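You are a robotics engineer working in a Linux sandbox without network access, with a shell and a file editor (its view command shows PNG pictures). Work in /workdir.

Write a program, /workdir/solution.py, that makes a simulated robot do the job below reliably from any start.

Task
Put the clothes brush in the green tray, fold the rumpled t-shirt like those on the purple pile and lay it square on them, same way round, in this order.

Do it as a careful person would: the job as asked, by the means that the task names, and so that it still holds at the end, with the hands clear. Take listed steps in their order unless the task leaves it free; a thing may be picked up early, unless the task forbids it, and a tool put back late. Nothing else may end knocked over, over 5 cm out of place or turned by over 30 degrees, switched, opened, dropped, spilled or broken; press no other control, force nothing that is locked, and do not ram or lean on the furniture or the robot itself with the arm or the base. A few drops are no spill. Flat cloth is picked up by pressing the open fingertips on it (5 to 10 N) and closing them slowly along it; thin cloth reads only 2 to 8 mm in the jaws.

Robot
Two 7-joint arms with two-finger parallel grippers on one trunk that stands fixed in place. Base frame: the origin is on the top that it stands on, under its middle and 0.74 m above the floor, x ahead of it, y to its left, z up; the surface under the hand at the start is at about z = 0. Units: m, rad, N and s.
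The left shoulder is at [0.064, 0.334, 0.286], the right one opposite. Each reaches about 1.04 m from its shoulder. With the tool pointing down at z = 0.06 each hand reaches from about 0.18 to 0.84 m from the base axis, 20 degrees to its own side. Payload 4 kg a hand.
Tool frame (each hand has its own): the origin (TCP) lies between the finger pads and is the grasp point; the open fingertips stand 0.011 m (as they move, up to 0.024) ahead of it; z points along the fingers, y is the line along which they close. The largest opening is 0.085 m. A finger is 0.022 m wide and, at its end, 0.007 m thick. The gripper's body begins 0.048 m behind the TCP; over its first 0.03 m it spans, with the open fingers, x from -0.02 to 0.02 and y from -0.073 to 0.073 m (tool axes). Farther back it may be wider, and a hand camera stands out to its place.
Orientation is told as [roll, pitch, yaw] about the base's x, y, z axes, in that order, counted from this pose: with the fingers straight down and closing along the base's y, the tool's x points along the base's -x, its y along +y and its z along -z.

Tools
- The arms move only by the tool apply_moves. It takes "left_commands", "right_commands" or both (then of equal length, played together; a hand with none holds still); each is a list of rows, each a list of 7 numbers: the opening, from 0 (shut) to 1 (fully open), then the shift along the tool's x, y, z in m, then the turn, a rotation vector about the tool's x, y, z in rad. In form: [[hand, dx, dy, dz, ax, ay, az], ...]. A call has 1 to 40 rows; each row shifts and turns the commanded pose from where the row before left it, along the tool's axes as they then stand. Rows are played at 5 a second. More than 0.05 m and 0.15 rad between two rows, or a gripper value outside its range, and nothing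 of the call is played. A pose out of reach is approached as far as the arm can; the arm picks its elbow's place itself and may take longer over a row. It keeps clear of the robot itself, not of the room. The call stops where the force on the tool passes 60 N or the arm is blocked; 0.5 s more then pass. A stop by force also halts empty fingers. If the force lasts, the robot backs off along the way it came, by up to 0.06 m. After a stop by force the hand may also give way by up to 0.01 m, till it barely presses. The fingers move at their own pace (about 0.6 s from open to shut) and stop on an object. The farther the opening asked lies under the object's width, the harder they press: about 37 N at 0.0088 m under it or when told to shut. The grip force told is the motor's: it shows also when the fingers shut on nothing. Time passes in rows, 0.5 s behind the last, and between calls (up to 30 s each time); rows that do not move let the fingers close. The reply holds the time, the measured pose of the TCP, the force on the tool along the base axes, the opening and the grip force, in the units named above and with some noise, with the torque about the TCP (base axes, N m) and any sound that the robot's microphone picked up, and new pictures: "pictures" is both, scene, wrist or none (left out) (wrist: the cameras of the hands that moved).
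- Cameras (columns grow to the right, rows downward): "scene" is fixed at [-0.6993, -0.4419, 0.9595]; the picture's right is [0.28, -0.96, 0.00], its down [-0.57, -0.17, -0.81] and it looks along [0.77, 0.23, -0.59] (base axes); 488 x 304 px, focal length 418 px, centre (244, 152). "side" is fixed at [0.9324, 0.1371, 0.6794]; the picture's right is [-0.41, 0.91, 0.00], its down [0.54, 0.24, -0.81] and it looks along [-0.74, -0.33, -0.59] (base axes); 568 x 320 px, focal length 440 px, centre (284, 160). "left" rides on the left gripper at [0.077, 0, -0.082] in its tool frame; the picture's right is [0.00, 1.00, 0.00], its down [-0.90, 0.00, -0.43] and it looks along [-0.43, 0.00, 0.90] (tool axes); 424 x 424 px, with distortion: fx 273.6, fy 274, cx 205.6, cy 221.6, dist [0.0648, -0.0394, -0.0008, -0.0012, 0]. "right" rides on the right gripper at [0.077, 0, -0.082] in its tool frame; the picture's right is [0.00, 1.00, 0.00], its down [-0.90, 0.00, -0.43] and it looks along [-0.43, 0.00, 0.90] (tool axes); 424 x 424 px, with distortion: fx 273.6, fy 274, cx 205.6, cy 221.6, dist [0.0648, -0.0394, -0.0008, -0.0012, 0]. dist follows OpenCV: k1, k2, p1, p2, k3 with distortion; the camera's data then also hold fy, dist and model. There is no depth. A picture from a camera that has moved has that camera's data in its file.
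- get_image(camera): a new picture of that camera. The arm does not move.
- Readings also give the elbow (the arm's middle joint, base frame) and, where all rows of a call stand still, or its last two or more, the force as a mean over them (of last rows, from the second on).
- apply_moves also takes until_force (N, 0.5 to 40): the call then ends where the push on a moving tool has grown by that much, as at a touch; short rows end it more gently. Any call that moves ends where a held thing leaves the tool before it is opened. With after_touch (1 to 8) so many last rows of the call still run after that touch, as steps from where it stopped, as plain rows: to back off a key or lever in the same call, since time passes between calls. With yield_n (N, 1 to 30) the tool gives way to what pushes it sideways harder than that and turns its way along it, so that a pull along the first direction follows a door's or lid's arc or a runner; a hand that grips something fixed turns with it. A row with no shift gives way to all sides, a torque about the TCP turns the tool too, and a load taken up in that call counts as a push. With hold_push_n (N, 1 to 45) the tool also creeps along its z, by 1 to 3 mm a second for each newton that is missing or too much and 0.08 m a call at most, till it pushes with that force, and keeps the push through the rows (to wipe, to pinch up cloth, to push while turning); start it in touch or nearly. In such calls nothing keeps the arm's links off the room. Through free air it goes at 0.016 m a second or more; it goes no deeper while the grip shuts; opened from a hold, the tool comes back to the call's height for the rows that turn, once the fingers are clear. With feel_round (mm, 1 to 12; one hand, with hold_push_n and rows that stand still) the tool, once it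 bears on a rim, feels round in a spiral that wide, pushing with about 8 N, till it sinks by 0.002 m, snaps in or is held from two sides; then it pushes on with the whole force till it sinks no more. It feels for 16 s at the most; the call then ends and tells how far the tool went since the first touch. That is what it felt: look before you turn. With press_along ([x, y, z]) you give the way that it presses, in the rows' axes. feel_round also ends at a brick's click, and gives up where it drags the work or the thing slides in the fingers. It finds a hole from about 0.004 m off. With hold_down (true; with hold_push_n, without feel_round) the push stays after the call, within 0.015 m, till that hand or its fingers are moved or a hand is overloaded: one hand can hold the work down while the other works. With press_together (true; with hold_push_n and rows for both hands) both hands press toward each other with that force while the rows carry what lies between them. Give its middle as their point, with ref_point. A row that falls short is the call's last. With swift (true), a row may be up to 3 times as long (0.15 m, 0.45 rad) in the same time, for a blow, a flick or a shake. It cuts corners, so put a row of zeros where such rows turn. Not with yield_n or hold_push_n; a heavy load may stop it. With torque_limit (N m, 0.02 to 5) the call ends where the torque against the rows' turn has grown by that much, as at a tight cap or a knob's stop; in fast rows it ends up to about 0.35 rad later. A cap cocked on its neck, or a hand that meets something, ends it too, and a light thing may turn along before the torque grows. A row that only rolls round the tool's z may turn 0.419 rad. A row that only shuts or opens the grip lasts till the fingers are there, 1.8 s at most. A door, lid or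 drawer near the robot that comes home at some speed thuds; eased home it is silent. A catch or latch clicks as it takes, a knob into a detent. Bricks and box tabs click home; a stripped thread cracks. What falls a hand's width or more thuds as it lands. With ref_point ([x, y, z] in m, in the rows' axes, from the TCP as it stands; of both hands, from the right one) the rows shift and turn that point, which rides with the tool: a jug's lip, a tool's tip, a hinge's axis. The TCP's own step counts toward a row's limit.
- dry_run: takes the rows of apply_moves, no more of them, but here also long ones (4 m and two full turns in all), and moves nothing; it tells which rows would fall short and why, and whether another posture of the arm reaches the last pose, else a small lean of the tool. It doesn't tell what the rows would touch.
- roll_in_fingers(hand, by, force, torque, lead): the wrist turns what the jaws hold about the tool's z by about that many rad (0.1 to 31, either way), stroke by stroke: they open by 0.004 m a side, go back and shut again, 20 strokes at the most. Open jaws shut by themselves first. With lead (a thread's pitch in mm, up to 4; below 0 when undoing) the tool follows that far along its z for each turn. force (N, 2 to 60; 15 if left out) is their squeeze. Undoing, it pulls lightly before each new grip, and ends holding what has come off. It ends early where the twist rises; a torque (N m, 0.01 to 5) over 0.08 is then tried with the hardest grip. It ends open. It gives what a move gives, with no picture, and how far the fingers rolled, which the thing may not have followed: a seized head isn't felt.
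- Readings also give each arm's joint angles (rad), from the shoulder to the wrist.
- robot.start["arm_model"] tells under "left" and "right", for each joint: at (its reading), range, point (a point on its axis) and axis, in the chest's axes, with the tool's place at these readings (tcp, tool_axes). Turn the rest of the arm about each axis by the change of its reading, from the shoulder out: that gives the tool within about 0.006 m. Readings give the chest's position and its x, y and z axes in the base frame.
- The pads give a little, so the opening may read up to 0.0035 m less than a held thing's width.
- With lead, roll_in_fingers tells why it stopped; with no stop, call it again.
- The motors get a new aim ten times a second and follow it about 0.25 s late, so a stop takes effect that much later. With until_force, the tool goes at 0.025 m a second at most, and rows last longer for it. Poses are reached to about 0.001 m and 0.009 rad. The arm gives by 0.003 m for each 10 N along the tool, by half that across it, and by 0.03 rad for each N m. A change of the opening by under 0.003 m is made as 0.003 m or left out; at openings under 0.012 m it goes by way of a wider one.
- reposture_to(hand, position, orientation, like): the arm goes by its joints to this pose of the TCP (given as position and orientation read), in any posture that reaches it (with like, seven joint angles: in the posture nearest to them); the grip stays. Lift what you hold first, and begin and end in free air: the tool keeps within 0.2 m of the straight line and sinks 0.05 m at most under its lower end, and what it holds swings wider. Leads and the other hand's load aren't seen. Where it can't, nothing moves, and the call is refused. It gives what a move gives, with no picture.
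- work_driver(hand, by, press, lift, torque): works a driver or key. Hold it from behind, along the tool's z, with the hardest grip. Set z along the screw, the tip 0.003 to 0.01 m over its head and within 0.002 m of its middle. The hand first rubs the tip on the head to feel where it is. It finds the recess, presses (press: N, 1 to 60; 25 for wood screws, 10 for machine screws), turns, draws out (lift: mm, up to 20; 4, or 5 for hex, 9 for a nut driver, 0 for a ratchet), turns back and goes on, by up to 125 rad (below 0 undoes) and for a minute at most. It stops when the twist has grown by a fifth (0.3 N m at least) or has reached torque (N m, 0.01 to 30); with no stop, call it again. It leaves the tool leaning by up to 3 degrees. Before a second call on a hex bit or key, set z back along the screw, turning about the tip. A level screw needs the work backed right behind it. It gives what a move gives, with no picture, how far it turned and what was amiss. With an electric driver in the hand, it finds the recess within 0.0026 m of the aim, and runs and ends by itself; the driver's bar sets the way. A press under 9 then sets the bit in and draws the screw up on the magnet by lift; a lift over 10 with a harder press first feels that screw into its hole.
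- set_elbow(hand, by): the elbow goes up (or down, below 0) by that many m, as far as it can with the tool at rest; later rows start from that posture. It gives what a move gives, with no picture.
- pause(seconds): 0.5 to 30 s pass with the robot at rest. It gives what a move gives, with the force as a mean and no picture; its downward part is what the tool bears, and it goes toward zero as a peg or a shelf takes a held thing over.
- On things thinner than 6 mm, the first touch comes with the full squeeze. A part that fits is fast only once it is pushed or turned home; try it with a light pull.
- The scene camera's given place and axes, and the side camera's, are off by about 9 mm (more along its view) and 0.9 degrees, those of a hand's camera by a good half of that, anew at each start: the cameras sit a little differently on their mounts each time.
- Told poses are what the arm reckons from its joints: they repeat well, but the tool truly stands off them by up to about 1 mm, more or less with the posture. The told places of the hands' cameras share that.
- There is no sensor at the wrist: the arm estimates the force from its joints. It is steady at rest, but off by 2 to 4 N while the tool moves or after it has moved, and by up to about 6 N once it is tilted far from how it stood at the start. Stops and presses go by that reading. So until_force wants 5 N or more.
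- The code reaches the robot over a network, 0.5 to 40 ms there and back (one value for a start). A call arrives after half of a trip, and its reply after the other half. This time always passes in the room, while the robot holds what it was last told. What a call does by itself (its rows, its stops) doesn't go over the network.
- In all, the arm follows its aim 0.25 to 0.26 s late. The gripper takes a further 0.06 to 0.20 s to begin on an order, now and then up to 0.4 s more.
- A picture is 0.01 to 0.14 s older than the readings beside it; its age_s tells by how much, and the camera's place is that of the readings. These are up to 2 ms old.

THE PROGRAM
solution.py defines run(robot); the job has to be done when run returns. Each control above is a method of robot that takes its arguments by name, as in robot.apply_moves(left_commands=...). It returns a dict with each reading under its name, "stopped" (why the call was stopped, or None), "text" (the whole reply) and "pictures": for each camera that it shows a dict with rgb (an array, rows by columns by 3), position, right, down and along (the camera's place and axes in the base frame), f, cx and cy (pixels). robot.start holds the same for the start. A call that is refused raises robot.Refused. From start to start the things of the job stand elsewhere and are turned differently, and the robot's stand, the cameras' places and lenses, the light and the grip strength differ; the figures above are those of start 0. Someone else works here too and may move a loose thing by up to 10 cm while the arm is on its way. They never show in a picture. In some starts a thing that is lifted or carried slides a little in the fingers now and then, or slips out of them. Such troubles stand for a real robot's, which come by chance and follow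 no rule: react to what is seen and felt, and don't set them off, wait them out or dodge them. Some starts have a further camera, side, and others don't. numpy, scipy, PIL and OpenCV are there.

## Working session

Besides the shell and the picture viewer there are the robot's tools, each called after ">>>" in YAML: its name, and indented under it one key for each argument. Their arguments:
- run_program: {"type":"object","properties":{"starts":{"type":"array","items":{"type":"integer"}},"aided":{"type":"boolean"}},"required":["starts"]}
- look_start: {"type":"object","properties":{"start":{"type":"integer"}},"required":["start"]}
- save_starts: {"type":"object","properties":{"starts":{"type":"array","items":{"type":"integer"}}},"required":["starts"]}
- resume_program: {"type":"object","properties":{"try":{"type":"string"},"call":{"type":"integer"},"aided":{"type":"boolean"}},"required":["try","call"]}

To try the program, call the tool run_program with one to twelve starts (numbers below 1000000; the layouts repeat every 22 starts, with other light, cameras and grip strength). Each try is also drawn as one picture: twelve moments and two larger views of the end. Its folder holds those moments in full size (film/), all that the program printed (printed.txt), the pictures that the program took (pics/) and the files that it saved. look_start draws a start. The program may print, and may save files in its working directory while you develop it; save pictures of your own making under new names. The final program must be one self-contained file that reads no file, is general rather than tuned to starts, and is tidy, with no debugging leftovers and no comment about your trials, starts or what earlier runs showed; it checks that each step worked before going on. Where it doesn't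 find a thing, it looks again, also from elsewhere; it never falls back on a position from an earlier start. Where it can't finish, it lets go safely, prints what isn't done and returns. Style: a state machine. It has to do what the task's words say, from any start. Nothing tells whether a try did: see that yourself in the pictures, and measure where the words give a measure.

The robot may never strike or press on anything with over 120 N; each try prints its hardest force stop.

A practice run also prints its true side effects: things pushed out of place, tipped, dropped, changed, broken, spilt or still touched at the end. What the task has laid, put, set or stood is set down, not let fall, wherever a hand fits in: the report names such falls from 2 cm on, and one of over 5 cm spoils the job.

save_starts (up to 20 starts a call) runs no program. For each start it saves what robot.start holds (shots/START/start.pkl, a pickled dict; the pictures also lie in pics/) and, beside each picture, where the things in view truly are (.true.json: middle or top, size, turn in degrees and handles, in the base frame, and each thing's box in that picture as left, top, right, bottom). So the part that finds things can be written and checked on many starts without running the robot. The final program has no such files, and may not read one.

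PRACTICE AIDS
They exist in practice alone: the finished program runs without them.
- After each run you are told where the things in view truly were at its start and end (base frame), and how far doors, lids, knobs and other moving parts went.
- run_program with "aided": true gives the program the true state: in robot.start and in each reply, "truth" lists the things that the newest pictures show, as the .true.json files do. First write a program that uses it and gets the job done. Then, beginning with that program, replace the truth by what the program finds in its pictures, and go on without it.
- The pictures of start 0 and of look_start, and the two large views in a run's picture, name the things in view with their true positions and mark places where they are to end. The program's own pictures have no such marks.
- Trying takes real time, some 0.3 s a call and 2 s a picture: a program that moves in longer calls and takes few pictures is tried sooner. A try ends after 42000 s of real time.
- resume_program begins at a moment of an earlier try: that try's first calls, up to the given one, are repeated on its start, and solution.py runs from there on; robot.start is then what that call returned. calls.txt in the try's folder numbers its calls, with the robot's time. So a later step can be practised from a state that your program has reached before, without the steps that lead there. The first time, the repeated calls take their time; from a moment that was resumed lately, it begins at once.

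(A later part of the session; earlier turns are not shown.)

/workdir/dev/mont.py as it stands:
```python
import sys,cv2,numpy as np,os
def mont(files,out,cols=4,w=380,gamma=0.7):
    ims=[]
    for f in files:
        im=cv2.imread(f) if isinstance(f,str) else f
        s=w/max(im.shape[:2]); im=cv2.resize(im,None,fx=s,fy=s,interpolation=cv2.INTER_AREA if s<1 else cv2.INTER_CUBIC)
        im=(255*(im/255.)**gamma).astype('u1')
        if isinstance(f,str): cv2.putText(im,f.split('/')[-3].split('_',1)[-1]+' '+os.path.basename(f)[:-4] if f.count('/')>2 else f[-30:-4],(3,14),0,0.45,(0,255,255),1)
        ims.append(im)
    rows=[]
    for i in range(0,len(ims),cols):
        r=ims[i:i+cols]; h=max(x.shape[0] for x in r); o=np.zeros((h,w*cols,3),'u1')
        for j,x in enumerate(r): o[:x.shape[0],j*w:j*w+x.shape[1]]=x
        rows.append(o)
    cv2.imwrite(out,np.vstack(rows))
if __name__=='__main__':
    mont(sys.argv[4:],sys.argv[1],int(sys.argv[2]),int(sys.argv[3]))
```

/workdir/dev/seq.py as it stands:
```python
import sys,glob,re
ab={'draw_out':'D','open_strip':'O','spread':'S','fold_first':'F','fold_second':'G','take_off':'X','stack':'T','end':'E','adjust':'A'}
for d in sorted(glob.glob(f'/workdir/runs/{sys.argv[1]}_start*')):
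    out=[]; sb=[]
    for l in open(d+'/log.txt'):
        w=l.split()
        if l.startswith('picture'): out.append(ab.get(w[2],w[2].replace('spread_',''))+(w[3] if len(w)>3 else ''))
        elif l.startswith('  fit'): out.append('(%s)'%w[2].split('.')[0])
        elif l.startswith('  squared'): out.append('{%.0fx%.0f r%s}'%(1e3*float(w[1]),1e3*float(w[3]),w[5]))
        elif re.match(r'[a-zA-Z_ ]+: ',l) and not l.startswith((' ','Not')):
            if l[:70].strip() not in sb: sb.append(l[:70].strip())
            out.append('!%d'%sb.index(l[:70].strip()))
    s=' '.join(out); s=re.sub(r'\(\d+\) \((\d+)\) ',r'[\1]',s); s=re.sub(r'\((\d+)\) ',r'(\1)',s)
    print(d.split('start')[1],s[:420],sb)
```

```bash
cd /workdir && cat dev/mock.py; ls runs | tail -30; ls runs/033_start176; cat runs/033_start176/printed.txt
```

```text
# geometric stand-in for robot and cloth: checks logic, row limits, reach and clearances
import sys,os,pickle,json,copy,glob,builtins,traceback
s=int(sys.argv[1]); d=f'/workdir/tmp/m_start{s}'; os.makedirs(d,exist_ok=True); os.chdir(d)
for f in glob.glob('*'): os.remove(f)
sys.path.insert(0,'/workdir'); import importlib.util
spec=importlib.util.spec_from_file_location('sol','/workdir/solution.py'); sol=importlib.util.module_from_spec(spec); sys.modules['sol']=sol; spec.loader.exec_module(sol); globals().update({k:v for k,v in vars(sol).items() if not k.startswith('__')})
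rng=np.random.default_rng(s); L=s%22; SLIP=float(os.environ.get('SLIP',0))
S=pickle.load(open('/workdir/tmp/sites_plain.pkl','rb'))[L]
class Mock:
    class Refused(Exception): pass
    def __init__(m):
        m.start=pickle.load(open(f'/workdir/shots/{L}/start.pkl','rb')); m.st={k:v for k,v in m.start.items() if k!='pictures'}; m.st['text']=''
        m.p={h:np.array(m.st[h+'_position']) for h in HANDS}; m.R={h:Rotation.from_euler('xyz',m.st[h+'_orientation']).as_matrix()@POINTING_DOWN for h in HANDS}
        m.pile=Box(*S['pile'],0.229,0.189); m.tray=Box(*S['tray'],0.21,0.13); m.brush=Box(*S['brush'],0.15,0.042); m.bz=0.096; m.bh=None
        m.own=GRID[(OFF_SHIRT<0)&(np.abs(GRID.real)<0.228)]; m.pos=S['heap']+0.12*unit(m.own-MIDDLE)*np.abs(np.sin(m.own.real*17+m.own.imag*11))*(0.8+0.2*np.cos(3*np.angle(m.own-MIDDLE))); m.face=-np.ones(len(m.own)); m.layer=np.zeros(len(m.own)); m.z=0.004; m.folds=0
        m.held={}; m.path={}; m.sq={h:complex(*rng.normal(0,0.007,2)) for h in HANDS}; print('true squint',{h:np.round(v*1e3,1) for h,v in m.sq.items()})
        tex=cv2.GaussianBlur(rng.normal(size=GRID.shape),(0,0),2)*20; bg=np.where(S['surface'][...,None],[160,150,130],np.where(S['furniture'][...,None],[110,60,25],[140,105,65]))+tex[...,None]; m.bg=bg.clip(0,255).astype('u1')
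        m.print=at(EMBLEM.mask(),m.own)&((m.own.imag<0.268)|(rng.random(len(m.own))<0.35)); m.bad=0
    def apply_moves(m,swift=False,until_force=None,**kw):
        hs=[h for h in HANDS if h+'_commands' in kw]; n=len(kw[hs[0]+'_commands']); assert 0<n<=40 and all(len(kw[h+'_commands'])==n for h in hs); m.st['stopped']=None
        for i in range(n):
            Q={}
            for h in hs:
                r=kw[h+'_commands'][i]; k=3 if swift else 1
                assert 0<=r[0]<=1 and np.linalg.norm(r[1:4])<=0.05*k and np.linalg.norm(r[4:])<=0.15*k,(h,i,r,swift)
                m.p[h]=m.p[h]+m.R[h]@r[1:4]; m.R[h]=m.R[h]@Rotation.from_rotvec(r[4:]).as_matrix()
                q,c=posture(h,m.p[h],m.R[h]); old=np.array(m.st[h+'_joint angles'])*JOINT_SIGNS[h]; q[6]+=2*np.pi*np.round((old[6]-q[6])/2/np.pi)
                if c>1.6 and m.st['t']>3 or abs(q[6])>3.05 or m.p[h][2]<0.017: print('BAD pose',h,np.round(m.p[h],3),np.round(q,2),c); m.bad+=1
                m.st[h+'_joint angles']=q*JOINT_SIGNS[h]; m.grip(h,r[0]*0.085)
            g=gap_between(*[body(h,np.array(m.st[h+'_joint angles'])*JOINT_SIGNS[h]) for h in HANDS])
            if g<0.01: print('BAD gap',g); m.bad+=1
            if m.held and rng.random()<SLIP and all(m.p[h][2]>0.06 for h in m.held):
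                h=list(m.held)[0]; del m.held[h]; m.st[h+'_grip_width']=0.; m.st['stopped']='slip'; m.folds=0; m.pos=flat(m.p[h])+0.1*unit(m.own-MIDDLE)*np.abs(np.sin(m.own.real*17+m.own.imag*11)); break
        for h in hs: m.st[h+'_position']=m.p[h].tolist(); m.st[h+'_orientation']=Rotation.from_matrix(m.R[h]@POINTING_DOWN.T).as_euler('xyz').tolist()
        if m.held and all(m.open[h] for h in m.held): m.drop()
        m.st['t']+=0.5+0.2*n; return dict(m.st)
    def reposture_to(m,hand,position,orientation,like):
        q=np.array(like)*JOINT_SIGNS[hand]; path=np.linspace(np.array(m.st[hand+'_joint angles'])*JOINT_SIGNS[hand],q,12)
        g=gap_between(body(hand,path),body(OTHER[hand],np.array(m.st[OTHER[hand]+'_joint angles'])*JOINT_SIGNS[OTHER[hand]])).min()
        if g<0.005 or abs(q[6])>3.05: print('BAD reposture',g,q); m.bad+=1
        m.p[hand]=np.array(position); m.R[hand]=Rotation.from_euler('xyz',orientation).as_matrix()@POINTING_DOWN
        m.st.update({hand+'_position':position,hand+'_orientation':orientation,hand+'_joint angles':like,'stopped':None}); m.st['t']+=3; return dict(m.st)
    open={}
    def grip(m,h,w):
        p=m.p[h]; was=m.st[h+'_grip_width']; m.open[h]=w>0.02; p=p+0.01*m.R[h][:,2]*[1,1,0]; yaw=np.angle(flat(m.R[h][:,1]))
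        if m.bh==h:
            m.brush=replace(m.brush,centre=flat(p),along=1j*np.exp(1j*yaw)); m.bz=p[2]+0.009
            if w>0.045: m.bh=None; m.bz=0.038
            else: w=0.0416
        elif w<0.04<was and abs(flat(p)-m.brush.centre)<0.02 and abs(p[2]-m.bz)<0.02: m.bh=h; w=0.0416
        if w<0.003:
            k=np.abs(m.pos-flat(p))<0.012
            if h not in m.held and p[2]<0.06+m.z and k.any() and was>0.003: m.held[h]=np.flatnonzero(k)[np.argmin(np.abs(m.pos[k]-flat(p)))]; m.path[h]=[]
            if h in m.held: w=0.005; m.path[h].append((flat(p),p[2],yaw))
        m.st[h+'_grip_width']=w
    def drop(m):
        P={h:np.array(m.path[h]) for h in m.held}; H_=dict(m.held); m.held={}; h=list(P)[0]; a=P[h]; top=a[:,1].real.max(); end=a[-1,0]
        if top<0.045: return
        far=a[np.abs(a[:,0]-end)>0.05]; back=unit(far[-1,0]-end) if len(far) else 1
        if len(P)==2: (l0,l1),(r0,r1)=[P[h][[0,-1],0] for h in HANDS]; own=m.own[list(H_.values())]
        if len(P)==2 and (np.abs(np.abs(own.real)-0.082)<0.025).all() and abs(own[0].imag-own[1].imag)>0.3 or m.folds==2 and len(P)==2:
            E=unit(l1-r1); rel=(m.pos-(l0+r0)/2)*E/unit(l0-r0); k=dot(back,rel)<0
            rel[k]=mirror(rel[k],0,E); m.face[k]*=-1; m.layer[k]=2*m.layer.min()-1-m.layer[k]; m.folds+=1; m.pos=(l1+r1)/2+rel
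            if m.folds==3: m.z=0.074; m.pos=m.pos-0.03*back
        elif len(P)==1:
            r=m.own-m.own[H_[h]]; m.pos=end+back*(np.abs(r)+1j*0.07*np.sin(4*np.angle(r))*np.minimum(np.abs(r)/0.2,1)*np.minimum((np.abs(r).max()-np.abs(r))/0.1+0.2,1)); m.face=np.sign(np.cos(4*np.angle(r))); m.layer=np.angle(r); m.folds=0; m.z=0.004
        else:
            l,r=m.own[H_['left']],m.own[H_['right']]; A,B=P['left'][-1,0],P['right'][-1,0]; w=(m.own-(l+r)/2)/unit(l-r); E=unit(A-B); sd=np.sign(cross(E,back))
            v=w.imag*np.sign(w.imag.mean()); v=np.where(v.min()>-0.06,v,np.abs(v))
            m.pos=(A+B)/2-0.015*back+E*w.real*np.clip(abs(A-B)/abs(l-r),0,1)+1j*E*sd*v; m.face=sd*np.where(v==w.imag,1,-1); m.layer=np.sign(w.imag); m.folds=0
    def get_image(m,camera):
        R=m.R[camera]; p=dict(m.start['pictures'][camera]); c,sn=np.cos(CAMERA_PITCH),np.sin(CAMERA_PITCH); p.update(position=m.p[camera]+R@CAMERA_IN_TOOL,right=R[:,1],down=R@[-c,0,-sn],along=R@[-sn,0,c])
        e=m.sq[camera]; al=p['along']+e.real*p['right']-e.imag*p['down']; al/=np.linalg.norm(al); ri=np.cross(p['down'],al); ri/=np.linalg.norm(ri); v=View.__new__(View); v.picture=p; v.position=p['position']; v.axes=np.array([ri,np.cross(al,ri),al])
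        K=np.array([[p['f'],0,p['cx']],[0,p['fy'],p['cy']],[0,0,1.]]); n=cv2.undistortPoints(np.stack(np.meshgrid(np.arange(424.),np.arange(424.)),-1).reshape(-1,1,2),K,np.array(p['dist']))[:,0]
        d=np.c_[n,np.ones(len(n))]@v.axes; z=(flat(v.position-d*v.position[2]/np.minimum(d[:,2:],-0.01))-CORNER)/CELL
        im=cv2.remap(m.bg,np.float32(z.imag).reshape(424,424),np.float32(z.real).reshape(424,424),cv2.INTER_LINEAR,borderValue=(140,105,65))
        def px(z,h): return np.int32(np.round(np.stack(v.pixels(xyz(z,h)),-1)*8))
        def vis(z,h): return (xyz(np.mean(z),h)-v.position)@v.axes[2]>0.08
        def prism(z,lo,hi,col):
            for h in np.linspace(lo,hi,6):
                if vis(z,h): cv2.fillPoly(im,[px(spaced(z,60),h)],col,cv2.LINE_AA,3)
        def cloth():
            r=274*0.0032/max(v.position[2]-m.z,0.1)*8; o=np.argsort(m.layer,kind='stable')
            for q,w in zip(px(m.pos[o],m.z).tolist(),(m.print&(m.face>0))[o]): cv2.circle(im,q,int(r),(160,145,135) if w else (75,22,60),-1,8,3)
        prism(m.tray.corners(),0,0.025,(35,90,35))
        if m.z<0.05: cloth()
        prism(m.pile.centre+m.pile.along*PILE_OUTLINE,0,0.06,(75,22,60)); prism(Box(m.pile.centre-0.041*m.pile.along,m.pile.along,0.02,0.12).corners(),0.06,0.06,(160,145,135))
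        if m.z>=0.05: cloth()
        prism(m.brush.corners(),m.bz-0.01,m.bz,(190,125,52))
        p['rgb']=(im+rng.normal(0,2,im.shape)).clip(0,255).astype('u1'); return {'pictures':{camera:p},'stopped':None}
m=Mock()
try: sol.run(m)
except Exception: builtins.print(traceback.format_exc()[-900:])
log=open('log.txt').read().split('\n'); ab={'draw_out':'D','open_strip':'O','spread':'S','fold_first':'F','fold_second':'G','take_off':'X','stack':'T'}
own=(m.pos-m.pile.centre)/m.pile.along; neck=own[np.abs(m.own-0.4j)<0.01].mean()
builtins.print(s,'t%.0f'%m.st['t'],'bad',m.bad,' '.join(ab.get(l.split()[2],l.split()[2][7:])+l.split()[3] for l in log if l.startswith('picture') and len(l.split())>3),'|',[l[:60] for l in log if ': ' in l and not l.startswith((' ','true'))][:4],log[-2][:20],'neck %.3f %.3f'%(neck.real,neck.imag))
031_start129
031_start130
031_start131
031_start132
031_start138
031_start144
032_start155
032_start156
032_start158
032_start159
032_start160
032_start161
032_start162
032_start163
032_start164
032_start165
032_start166
032_start175
033_start176
033_start179
033_start182
033_start188
033_start189
033_start190
033_start191
033_start192
033_start193
033_start194
033_start195
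033_start196
calls.txt
d_01.png
d_02.png
d_03.png
d_04.png
d_05.png
d_06.png
d_07.png
f_07_after.png
film.png
log.txt
m_01.pkl
m_02.pkl
m_03.pkl
m_04.pkl
m_05.pkl
m_06.pkl
m_07.pkl
p_06_before.pkl
p_06_before.png
p_07_after.pkl
p_07_after.png
printed.txt
solution.py
```

```bash
cd /workdir && python3 dev/mont.py tmp/a.png 6 300 runs/033_start*/p_*after.png runs/033_start176/p_06_before.png && python3 dev/mont.py tmp/b.png 6 300 runs/033_start*/f_*after.png; python3 dev/seq.py 033
```

```text
176 [31]D0.7 [34]O1.9 [4]slsl10.2 [6]hehe9.6 F2.8 G0.5 {444x173 r5/-3} T2.0 []
179  []
182 [32]D0.9 [27]D0.9 [27]D0.8 [25]O2.7 [15]D0.9 [30]D0.8 [27]D0.8 [24]D0.9 [28]O2.6 [4]slsl24.2 [5]slsl25.5 [4]hehe26.0 (11)shsh22.4 [13]shsh22.4 [14]shsh22.8 [15]shsh23.7 [15]D0.8 [25]O2.2 [8]hesl21.0 [10]hesl20.6 [11]hesl21.4 [9]hesl22.2 [12]hesl22.5 [17]D0.8 [20]O2.3 [3]hehe20.3 F8.2 G0.6 {431x163 r3/-6} T1.6 []
188 [32]D0.9 [32]O2.4 [4]slsl25.0 [13]shsh24.6 [11]hehe27.1 (12)shsh26.0 (7)hesl24.7 F6.3 G0.8 {425x159 r3/-11} T2.6 []
189 [32]D0.9 [30]O1.5 [8]slsl12.3 [5]hehe11.6 F8.4 G0.2 {434x160 r6/-11} T3.7 []
190 [32]D1.0 [24]O4.0 [11]shsh20.1 [16]hehe14.6 !0 [32]D0.9 [29]D1.0 [26]O4.4 [8]hehe13.0 !0 [30]D0.8 [26]O5.4 [4]hesl20.2 [8]shsh19.9 [12]shsh18.5 [11]hehe18.5 F8.1 G0.5 {429x163 r9/-8} T4.1 {394x162 r4/-11} bad !1 [19]D0.8 [30]O4.7 [15]D0.8 [23]O5.4 [3]hesl20.7 [6]shsh20.6 [11]hehe19.3 F8.0 bad !2 F7.1 bad !2 [7]D0.8 [25]O4.7 [18]D0.9 [23]D0.9 [27]D0.8 [23]O5.3 [5]shsh20.3 [9]hehe19.1 F8.2 G0.5 {431x170 r14/-4} T3.9 ['spread: the cloth is not in the fingers', 'Spreading the shirt again: the side folds are off', 'Spreading the shirt again: the first side fold is off']
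191 [31]D1.0 [25]D0.7 [25]O0.8 [11]shsh7.6 F3.7 G0.4 {431x174 r6/-2} T4.1 []
192 [32]D0.8 [24]O1.4 [4]hehe9.5 F2.8 G0.3 {432x168 r4/-6} T2.4 []
193 [32]D0.9 [22]O2.5 [16]D0.9 [29]O3.6 [4]shsh11.1 F4.0 G0.8 {427x162 r5/-4} T2.3 []
194 [32]D0.7 [31]O1.2 [4]hehe9.8 (10)shsh9.5 [7]hehe8.1 F3.2 bad !0 F3.3 G0.5 {432x165 r4/-8} T2.9 ['Spreading the shirt again: the first side fold is off']
195 [31]D0.9 [29]O1.4 [5]slsl13.8 [5]hehe14.3 [8]shsh16.1 F5.2 G0.4 {440x170 r6/-8} T2.4 []
196 [31]D0.6 [32]O2.6 [7]slhe12.7 (8)shsh11.1 [13]hehe9.4 F3.8 G0.5 {442x176 r4/-3} T2.2 []
```

View /workdir/tmp/a.png

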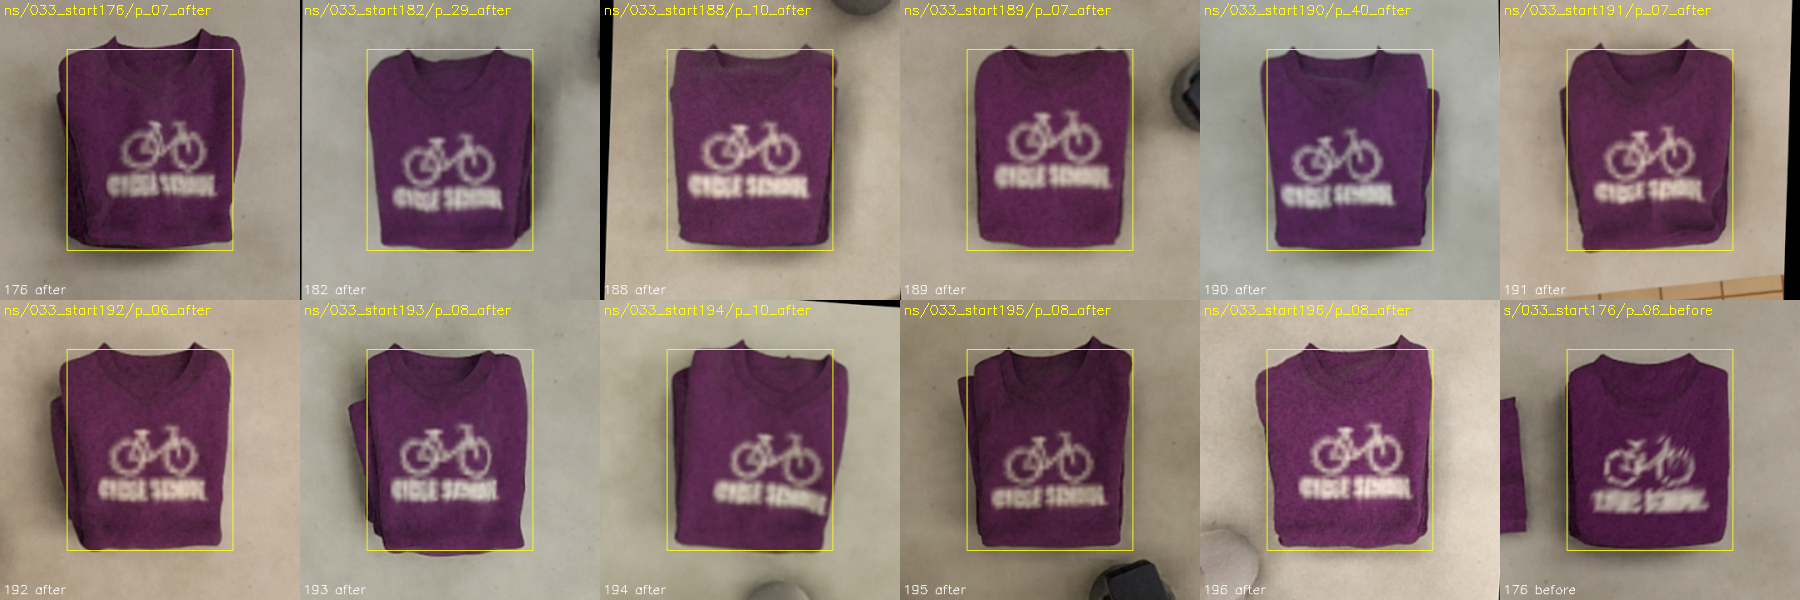

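View /workdir/tmp/b.png

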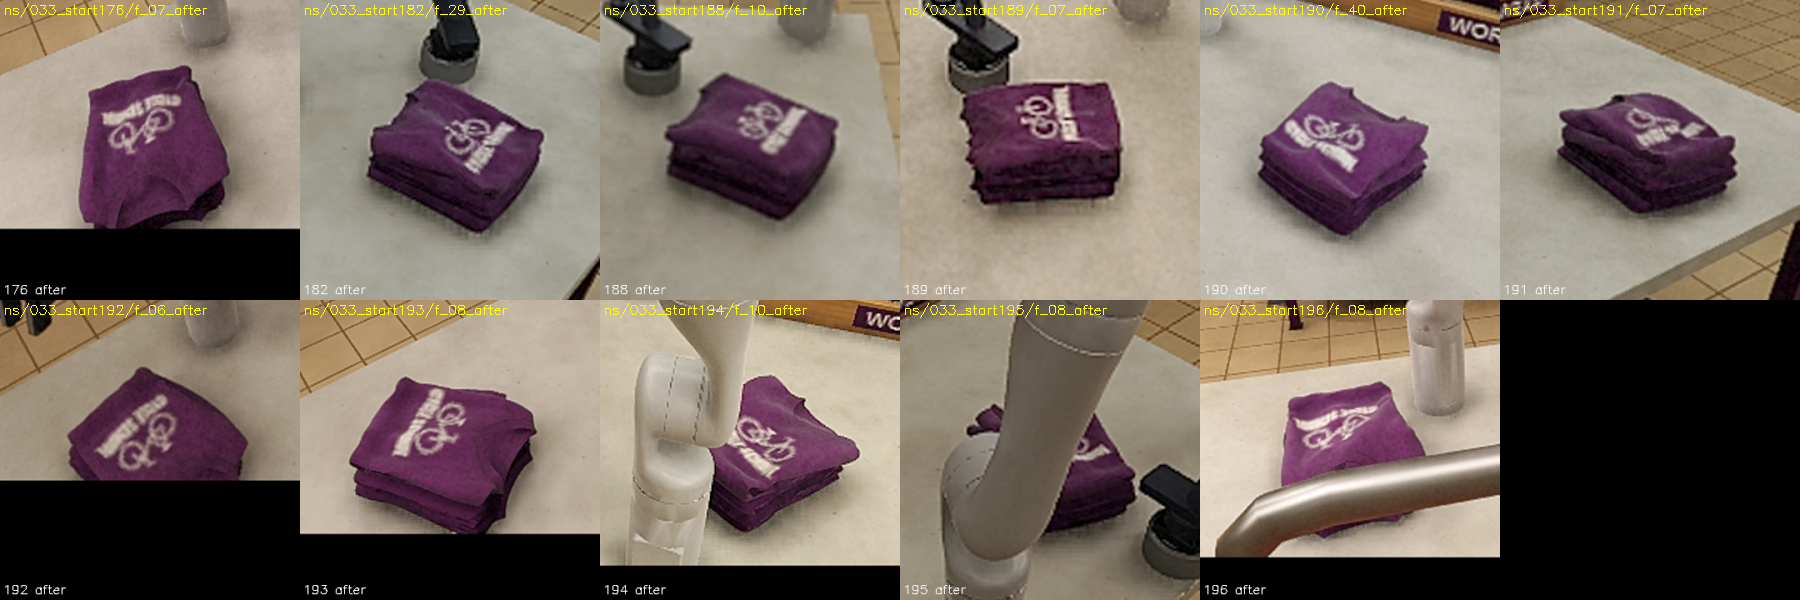

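```bash
cd /workdir && cat tmp/t_ck.py; for d in runs/03[23]_start*; do echo "$d $(grep 'folded True' $d/log.txt | tail -1 | cut -c1-110)"; echo "      $(grep squared $d/log.txt | tail -1)"; echo "      $(grep 'stack along' $d/log.txt | tail -1)"; done
```

```text
exec(open('/workdir/tmp/off.py').read())
sys.path.insert(0,'/workdir/tmp'); from tr33 import D
def pview(f):
    p,ax,lab,pile=pickle.load(open(f,'rb')); v=View.__new__(View); v.picture=p; v.axes=ax; v.labels=lab; v.position=np.array(p['position']); return v,Box(**pile)
if __name__=='__main__':
  for f in sorted(glob.glob('/workdir/runs/%s_start*/p_*after.pkl'%sys.argv[1])):
    v,pile=pview(f); s=int(f.split('start')[1].split('/')[0]); own=lambda z:(z-pile.centre)/pile.along*1e3
    L=v.from_above(0.086); e=own(GRID[pile.mask(-0.005)&np.isin(L,(TABLE,ELSE))&(outside(solid(L==PURPLE))<-0.008)]); c=e.mean(); ang=np.degrees(np.angle(-((e-c)**2).mean())/2)
    L=v.from_above(0.074); o=own(GRID[patches(solid(L==PURPLE)&pile.mask(0.1),0)[0]])
    prof=[[int((sd*o.imag)[np.abs(o.real-x)<6].max(initial=0)) for x in(-90,-45,0,30,55,70,85)] for sd in(1,-1)]
    t=''
    if s in D: p,m,cc,n=D[s]; t='neck %3.0f'%own(complex(*n)).imag
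    print(f[14:17],s,'cam (%4.0f,%4.0f)'%(own(flat(v.position)).real,own(flat(v.position)).imag),'print %4.0f %4.0f ang %5.1f'%(c.real,c.imag,ang),'est %3.0f'%(c.imag-3+120*np.radians(ang)),t,'along %4.0f %4.0f'%(o.real.min(),o.real.max()),prof)
runs/032_start155   folded True -1 [91 84 85 86 84] [159 157 157 223 201] y -7 424 print (-0.007,0.278)
        squared 0.428 x 0.163 ragged 5/-4 turn -0.3 widths [162 159 160 158 160] print (0.073,0.003)
        stack along -123 113 across -92 104 print (0.003,0.000)
runs/032_start156   folded True 1 [96 89 86 89 87] [157 155 154 234 190] y -7 429 print (0.003,0.278)
        squared 0.428 x 0.169 ragged 7/-7 turn 1.6 widths [169 165 160 162 158] print (0.071,0.003)
        stack along -107 125 across -98 92 print (0.017,0.001)
runs/032_start158   folded True 1 [79 75 80 90 94] [156 157 155 221 202] y -8 430 print (0.002,0.277)
        squared 0.437 x 0.160 ragged 4/-3 turn -3.0 widths [160 154 151 153 154] print (0.071,0.006)
        stack along -116 118 across -108 96 print (0.009,-0.007)
runs/032_start159   folded True 1 [85 76 71 72 68] [155 157 155 232 182] y -3 424 print (0.003,0.284)
        squared 0.425 x 0.159 ragged 6/-6 turn 2.7 widths [159 156 152 149 155] print (0.078,-0.005)
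      
runs/032_start160   folded True 1 [77 72 69 64 72] [155 158 156 229 191] y -5 427 print (-0.003,0.284)
      
      
runs/032_start161   folded True -1 [75 73 71 72 80] [157 156 159 231 208] y -8 428 print (0.000,0.277)
        squared 0.430 x 0.162 ragged 4/-3 turn -0.0 widths [162 154 146 145 148] print (0.071,0.002)
        stack along -112 120 across -115 84 print (0.012,-0.014)
runs/032_start162   folded True 1 [93 69 81 81 81] [160 153 156 233 191] y -4 422 print (-0.003,0.283)
        squared 0.427 x 0.165 ragged 4/-15 turn 1.5 widths [168 148 152 144 140] print (0.075,0.001)
        stack along -112 121 across -106 91 print (0.010,0.004)
runs/032_start163   folded True 1 [70 65 64 65 70] [155 157 157 235 191] y 9 420 print (-0.003,0.278)
        squared 0.414 x 0.168 ragged 12/-4 turn -2.8 widths [161 149 149 144 146] print (0.067,-0.004)
        stack along -103 118 across -95 96 print (0.021,-0.015)
runs/032_start164   folded True 1 [82 77 75 80 86] [152 156 158 230 199] y -10 425 print (-0.001,0.275)
        squared 0.430 x 0.161 ragged 3/-6 turn -0.9 widths [162 157 156 151 151] print (0.074,-0.002)
        stack along -127 110 across -82 117 print (-0.003,0.001)
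runs/032_start165   folded True -1 [74 76 81 89 98] [156 157 157 218 202] y -11 428 print (-0.007,0.282)
        squared 0.430 x 0.169 ragged 6/-8 turn 0.8 widths [163 161 155 152 158] print (0.078,-0.001)
        stack along -126 112 across -118 84 print (0.016,-0.009)
runs/032_start166 
      
      
runs/032_start175   folded True 1 [90 80 68 75 82] [151 157 161 230 204] y -1 425 print (-0.009,0.276)
        squared 0.425 x 0.158 ragged 3/-7 turn 0.9 widths [156 155 150 144 146] print (0.070,0.003)
        stack along -109 126 across -102 86 print (0.014,0.007)
runs/033_start176   folded True -1 [86 83 87 91 101] [156 158 156 224 198] y -20 431 print (-0.008,0.274)
        squared 0.444 x 0.173 ragged 5/-3 turn 1.0 widths [170 167 163 164 170] print (0.070,-0.003)
        stack along -113 128 across -105 105 print (0.018,-0.016)
runs/033_start179 
      
      
runs/033_start182   folded True -1 [77 78 79 81 87] [155 157 157 223 196] y -9 427 print (-0.008,0.275)
        squared 0.431 x 0.163 ragged 3/-6 turn 0.7 widths [160 155 150 143 145] print (0.073,0.004)
        stack along -113 111 across -94 91 print (0.006,-0.002)
runs/033_start188   folded True -1 [80 71 65 74 81] [147 156 162 238 209] y -6 423 print (0.002,0.272)
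        squared 0.425 x 0.159 ragged 3/-11 turn -0.8 widths [154 157 150 148 143] print (0.074,-0.001)
        stack along -111 114 across -97 88 print (0.013,-0.002)
runs/033_start189   folded True -1 [80 77 68 64 64] [158 156 158 233 205] y -13 424 print (0.007,0.290)
        squared 0.434 x 0.160 ragged 6/-11 turn -3.5 widths [159 154 148 142 137] print (0.087,0.002)
        stack along -110 114 across -90 85 print (0.023,-0.006)
runs/033_start190   folded True 1 [90 86 86 93 90] [147 155 155 228 186] y -9 426 print (0.009,0.277)
        squared 0.431 x 0.170 ragged 14/-4 turn -3.5 widths [170 165 161 159 162] print (0.071,0.004)
        stack along -113 109 across -100 99 print (0.002,0.010)
runs/033_start191   folded True -1 [97 86 80 81 85] [158 155 155 224 198] y -5 427 print (-0.006,0.280)
        squared 0.431 x 0.174 ragged 6/-2 turn -0.8 widths [174 158 153 154 154] print (0.072,0.004)
        stack along -114 119 across -94 100 print (0.014,-0.001)
runs/033_start192   folded True -1 [76 80 84 89 92] [153 157 153 220 201] y -11 429 print (-0.009,0.279)
        squared 0.432 x 0.168 ragged 4/-6 turn 1.6 widths [164 168 160 156 156] print (0.075,0.001)
        stack along -112 116 across -90 114 print (0.013,-0.005)
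runs/033_start193   folded True 1 [89 85 82 80 82] [156 156 156 228 199] y -5 426 print (-0.004,0.282)
        squared 0.427 x 0.162 ragged 5/-4 turn 1.5 widths [162 158 155 152 155] print (0.074,0.003)
        stack along -121 115 across -87 116 print (0.013,0.003)
runs/033_start194   folded True -1 [96 89 93 96 98] [155 157 156 226 201] y -10 435 print (-0.005,0.282)
        squared 0.432 x 0.165 ragged 4/-8 turn 1.2 widths [161 165 161 160 163] print (0.076,-0.011)
        stack along -115 118 across -108 86 print (0.008,-0.025)
runs/033_start195   folded True -1 [93 87 86 85 88] [155 156 155 212 212] y -12 435 print (-0.012,0.280)
        squared 0.440 x 0.170 ragged 6/-8 turn -2.8 widths [168 157 155 145 147] print (0.072,0.006)
        stack along -110 123 across -91 104 print (0.006,-0.002)
runs/033_start196   folded True -1 [93 85 85 89 94] [155 155 155 219 223] y -6 438 print (-0.004,0.287)
        squared 0.442 x 0.176 ragged 4/-3 turn -0.6 widths [176 168 160 156 156] print (0.073,-0.005)
        stack along -112 123 across -94 104 print (0.017,-0.009)
```

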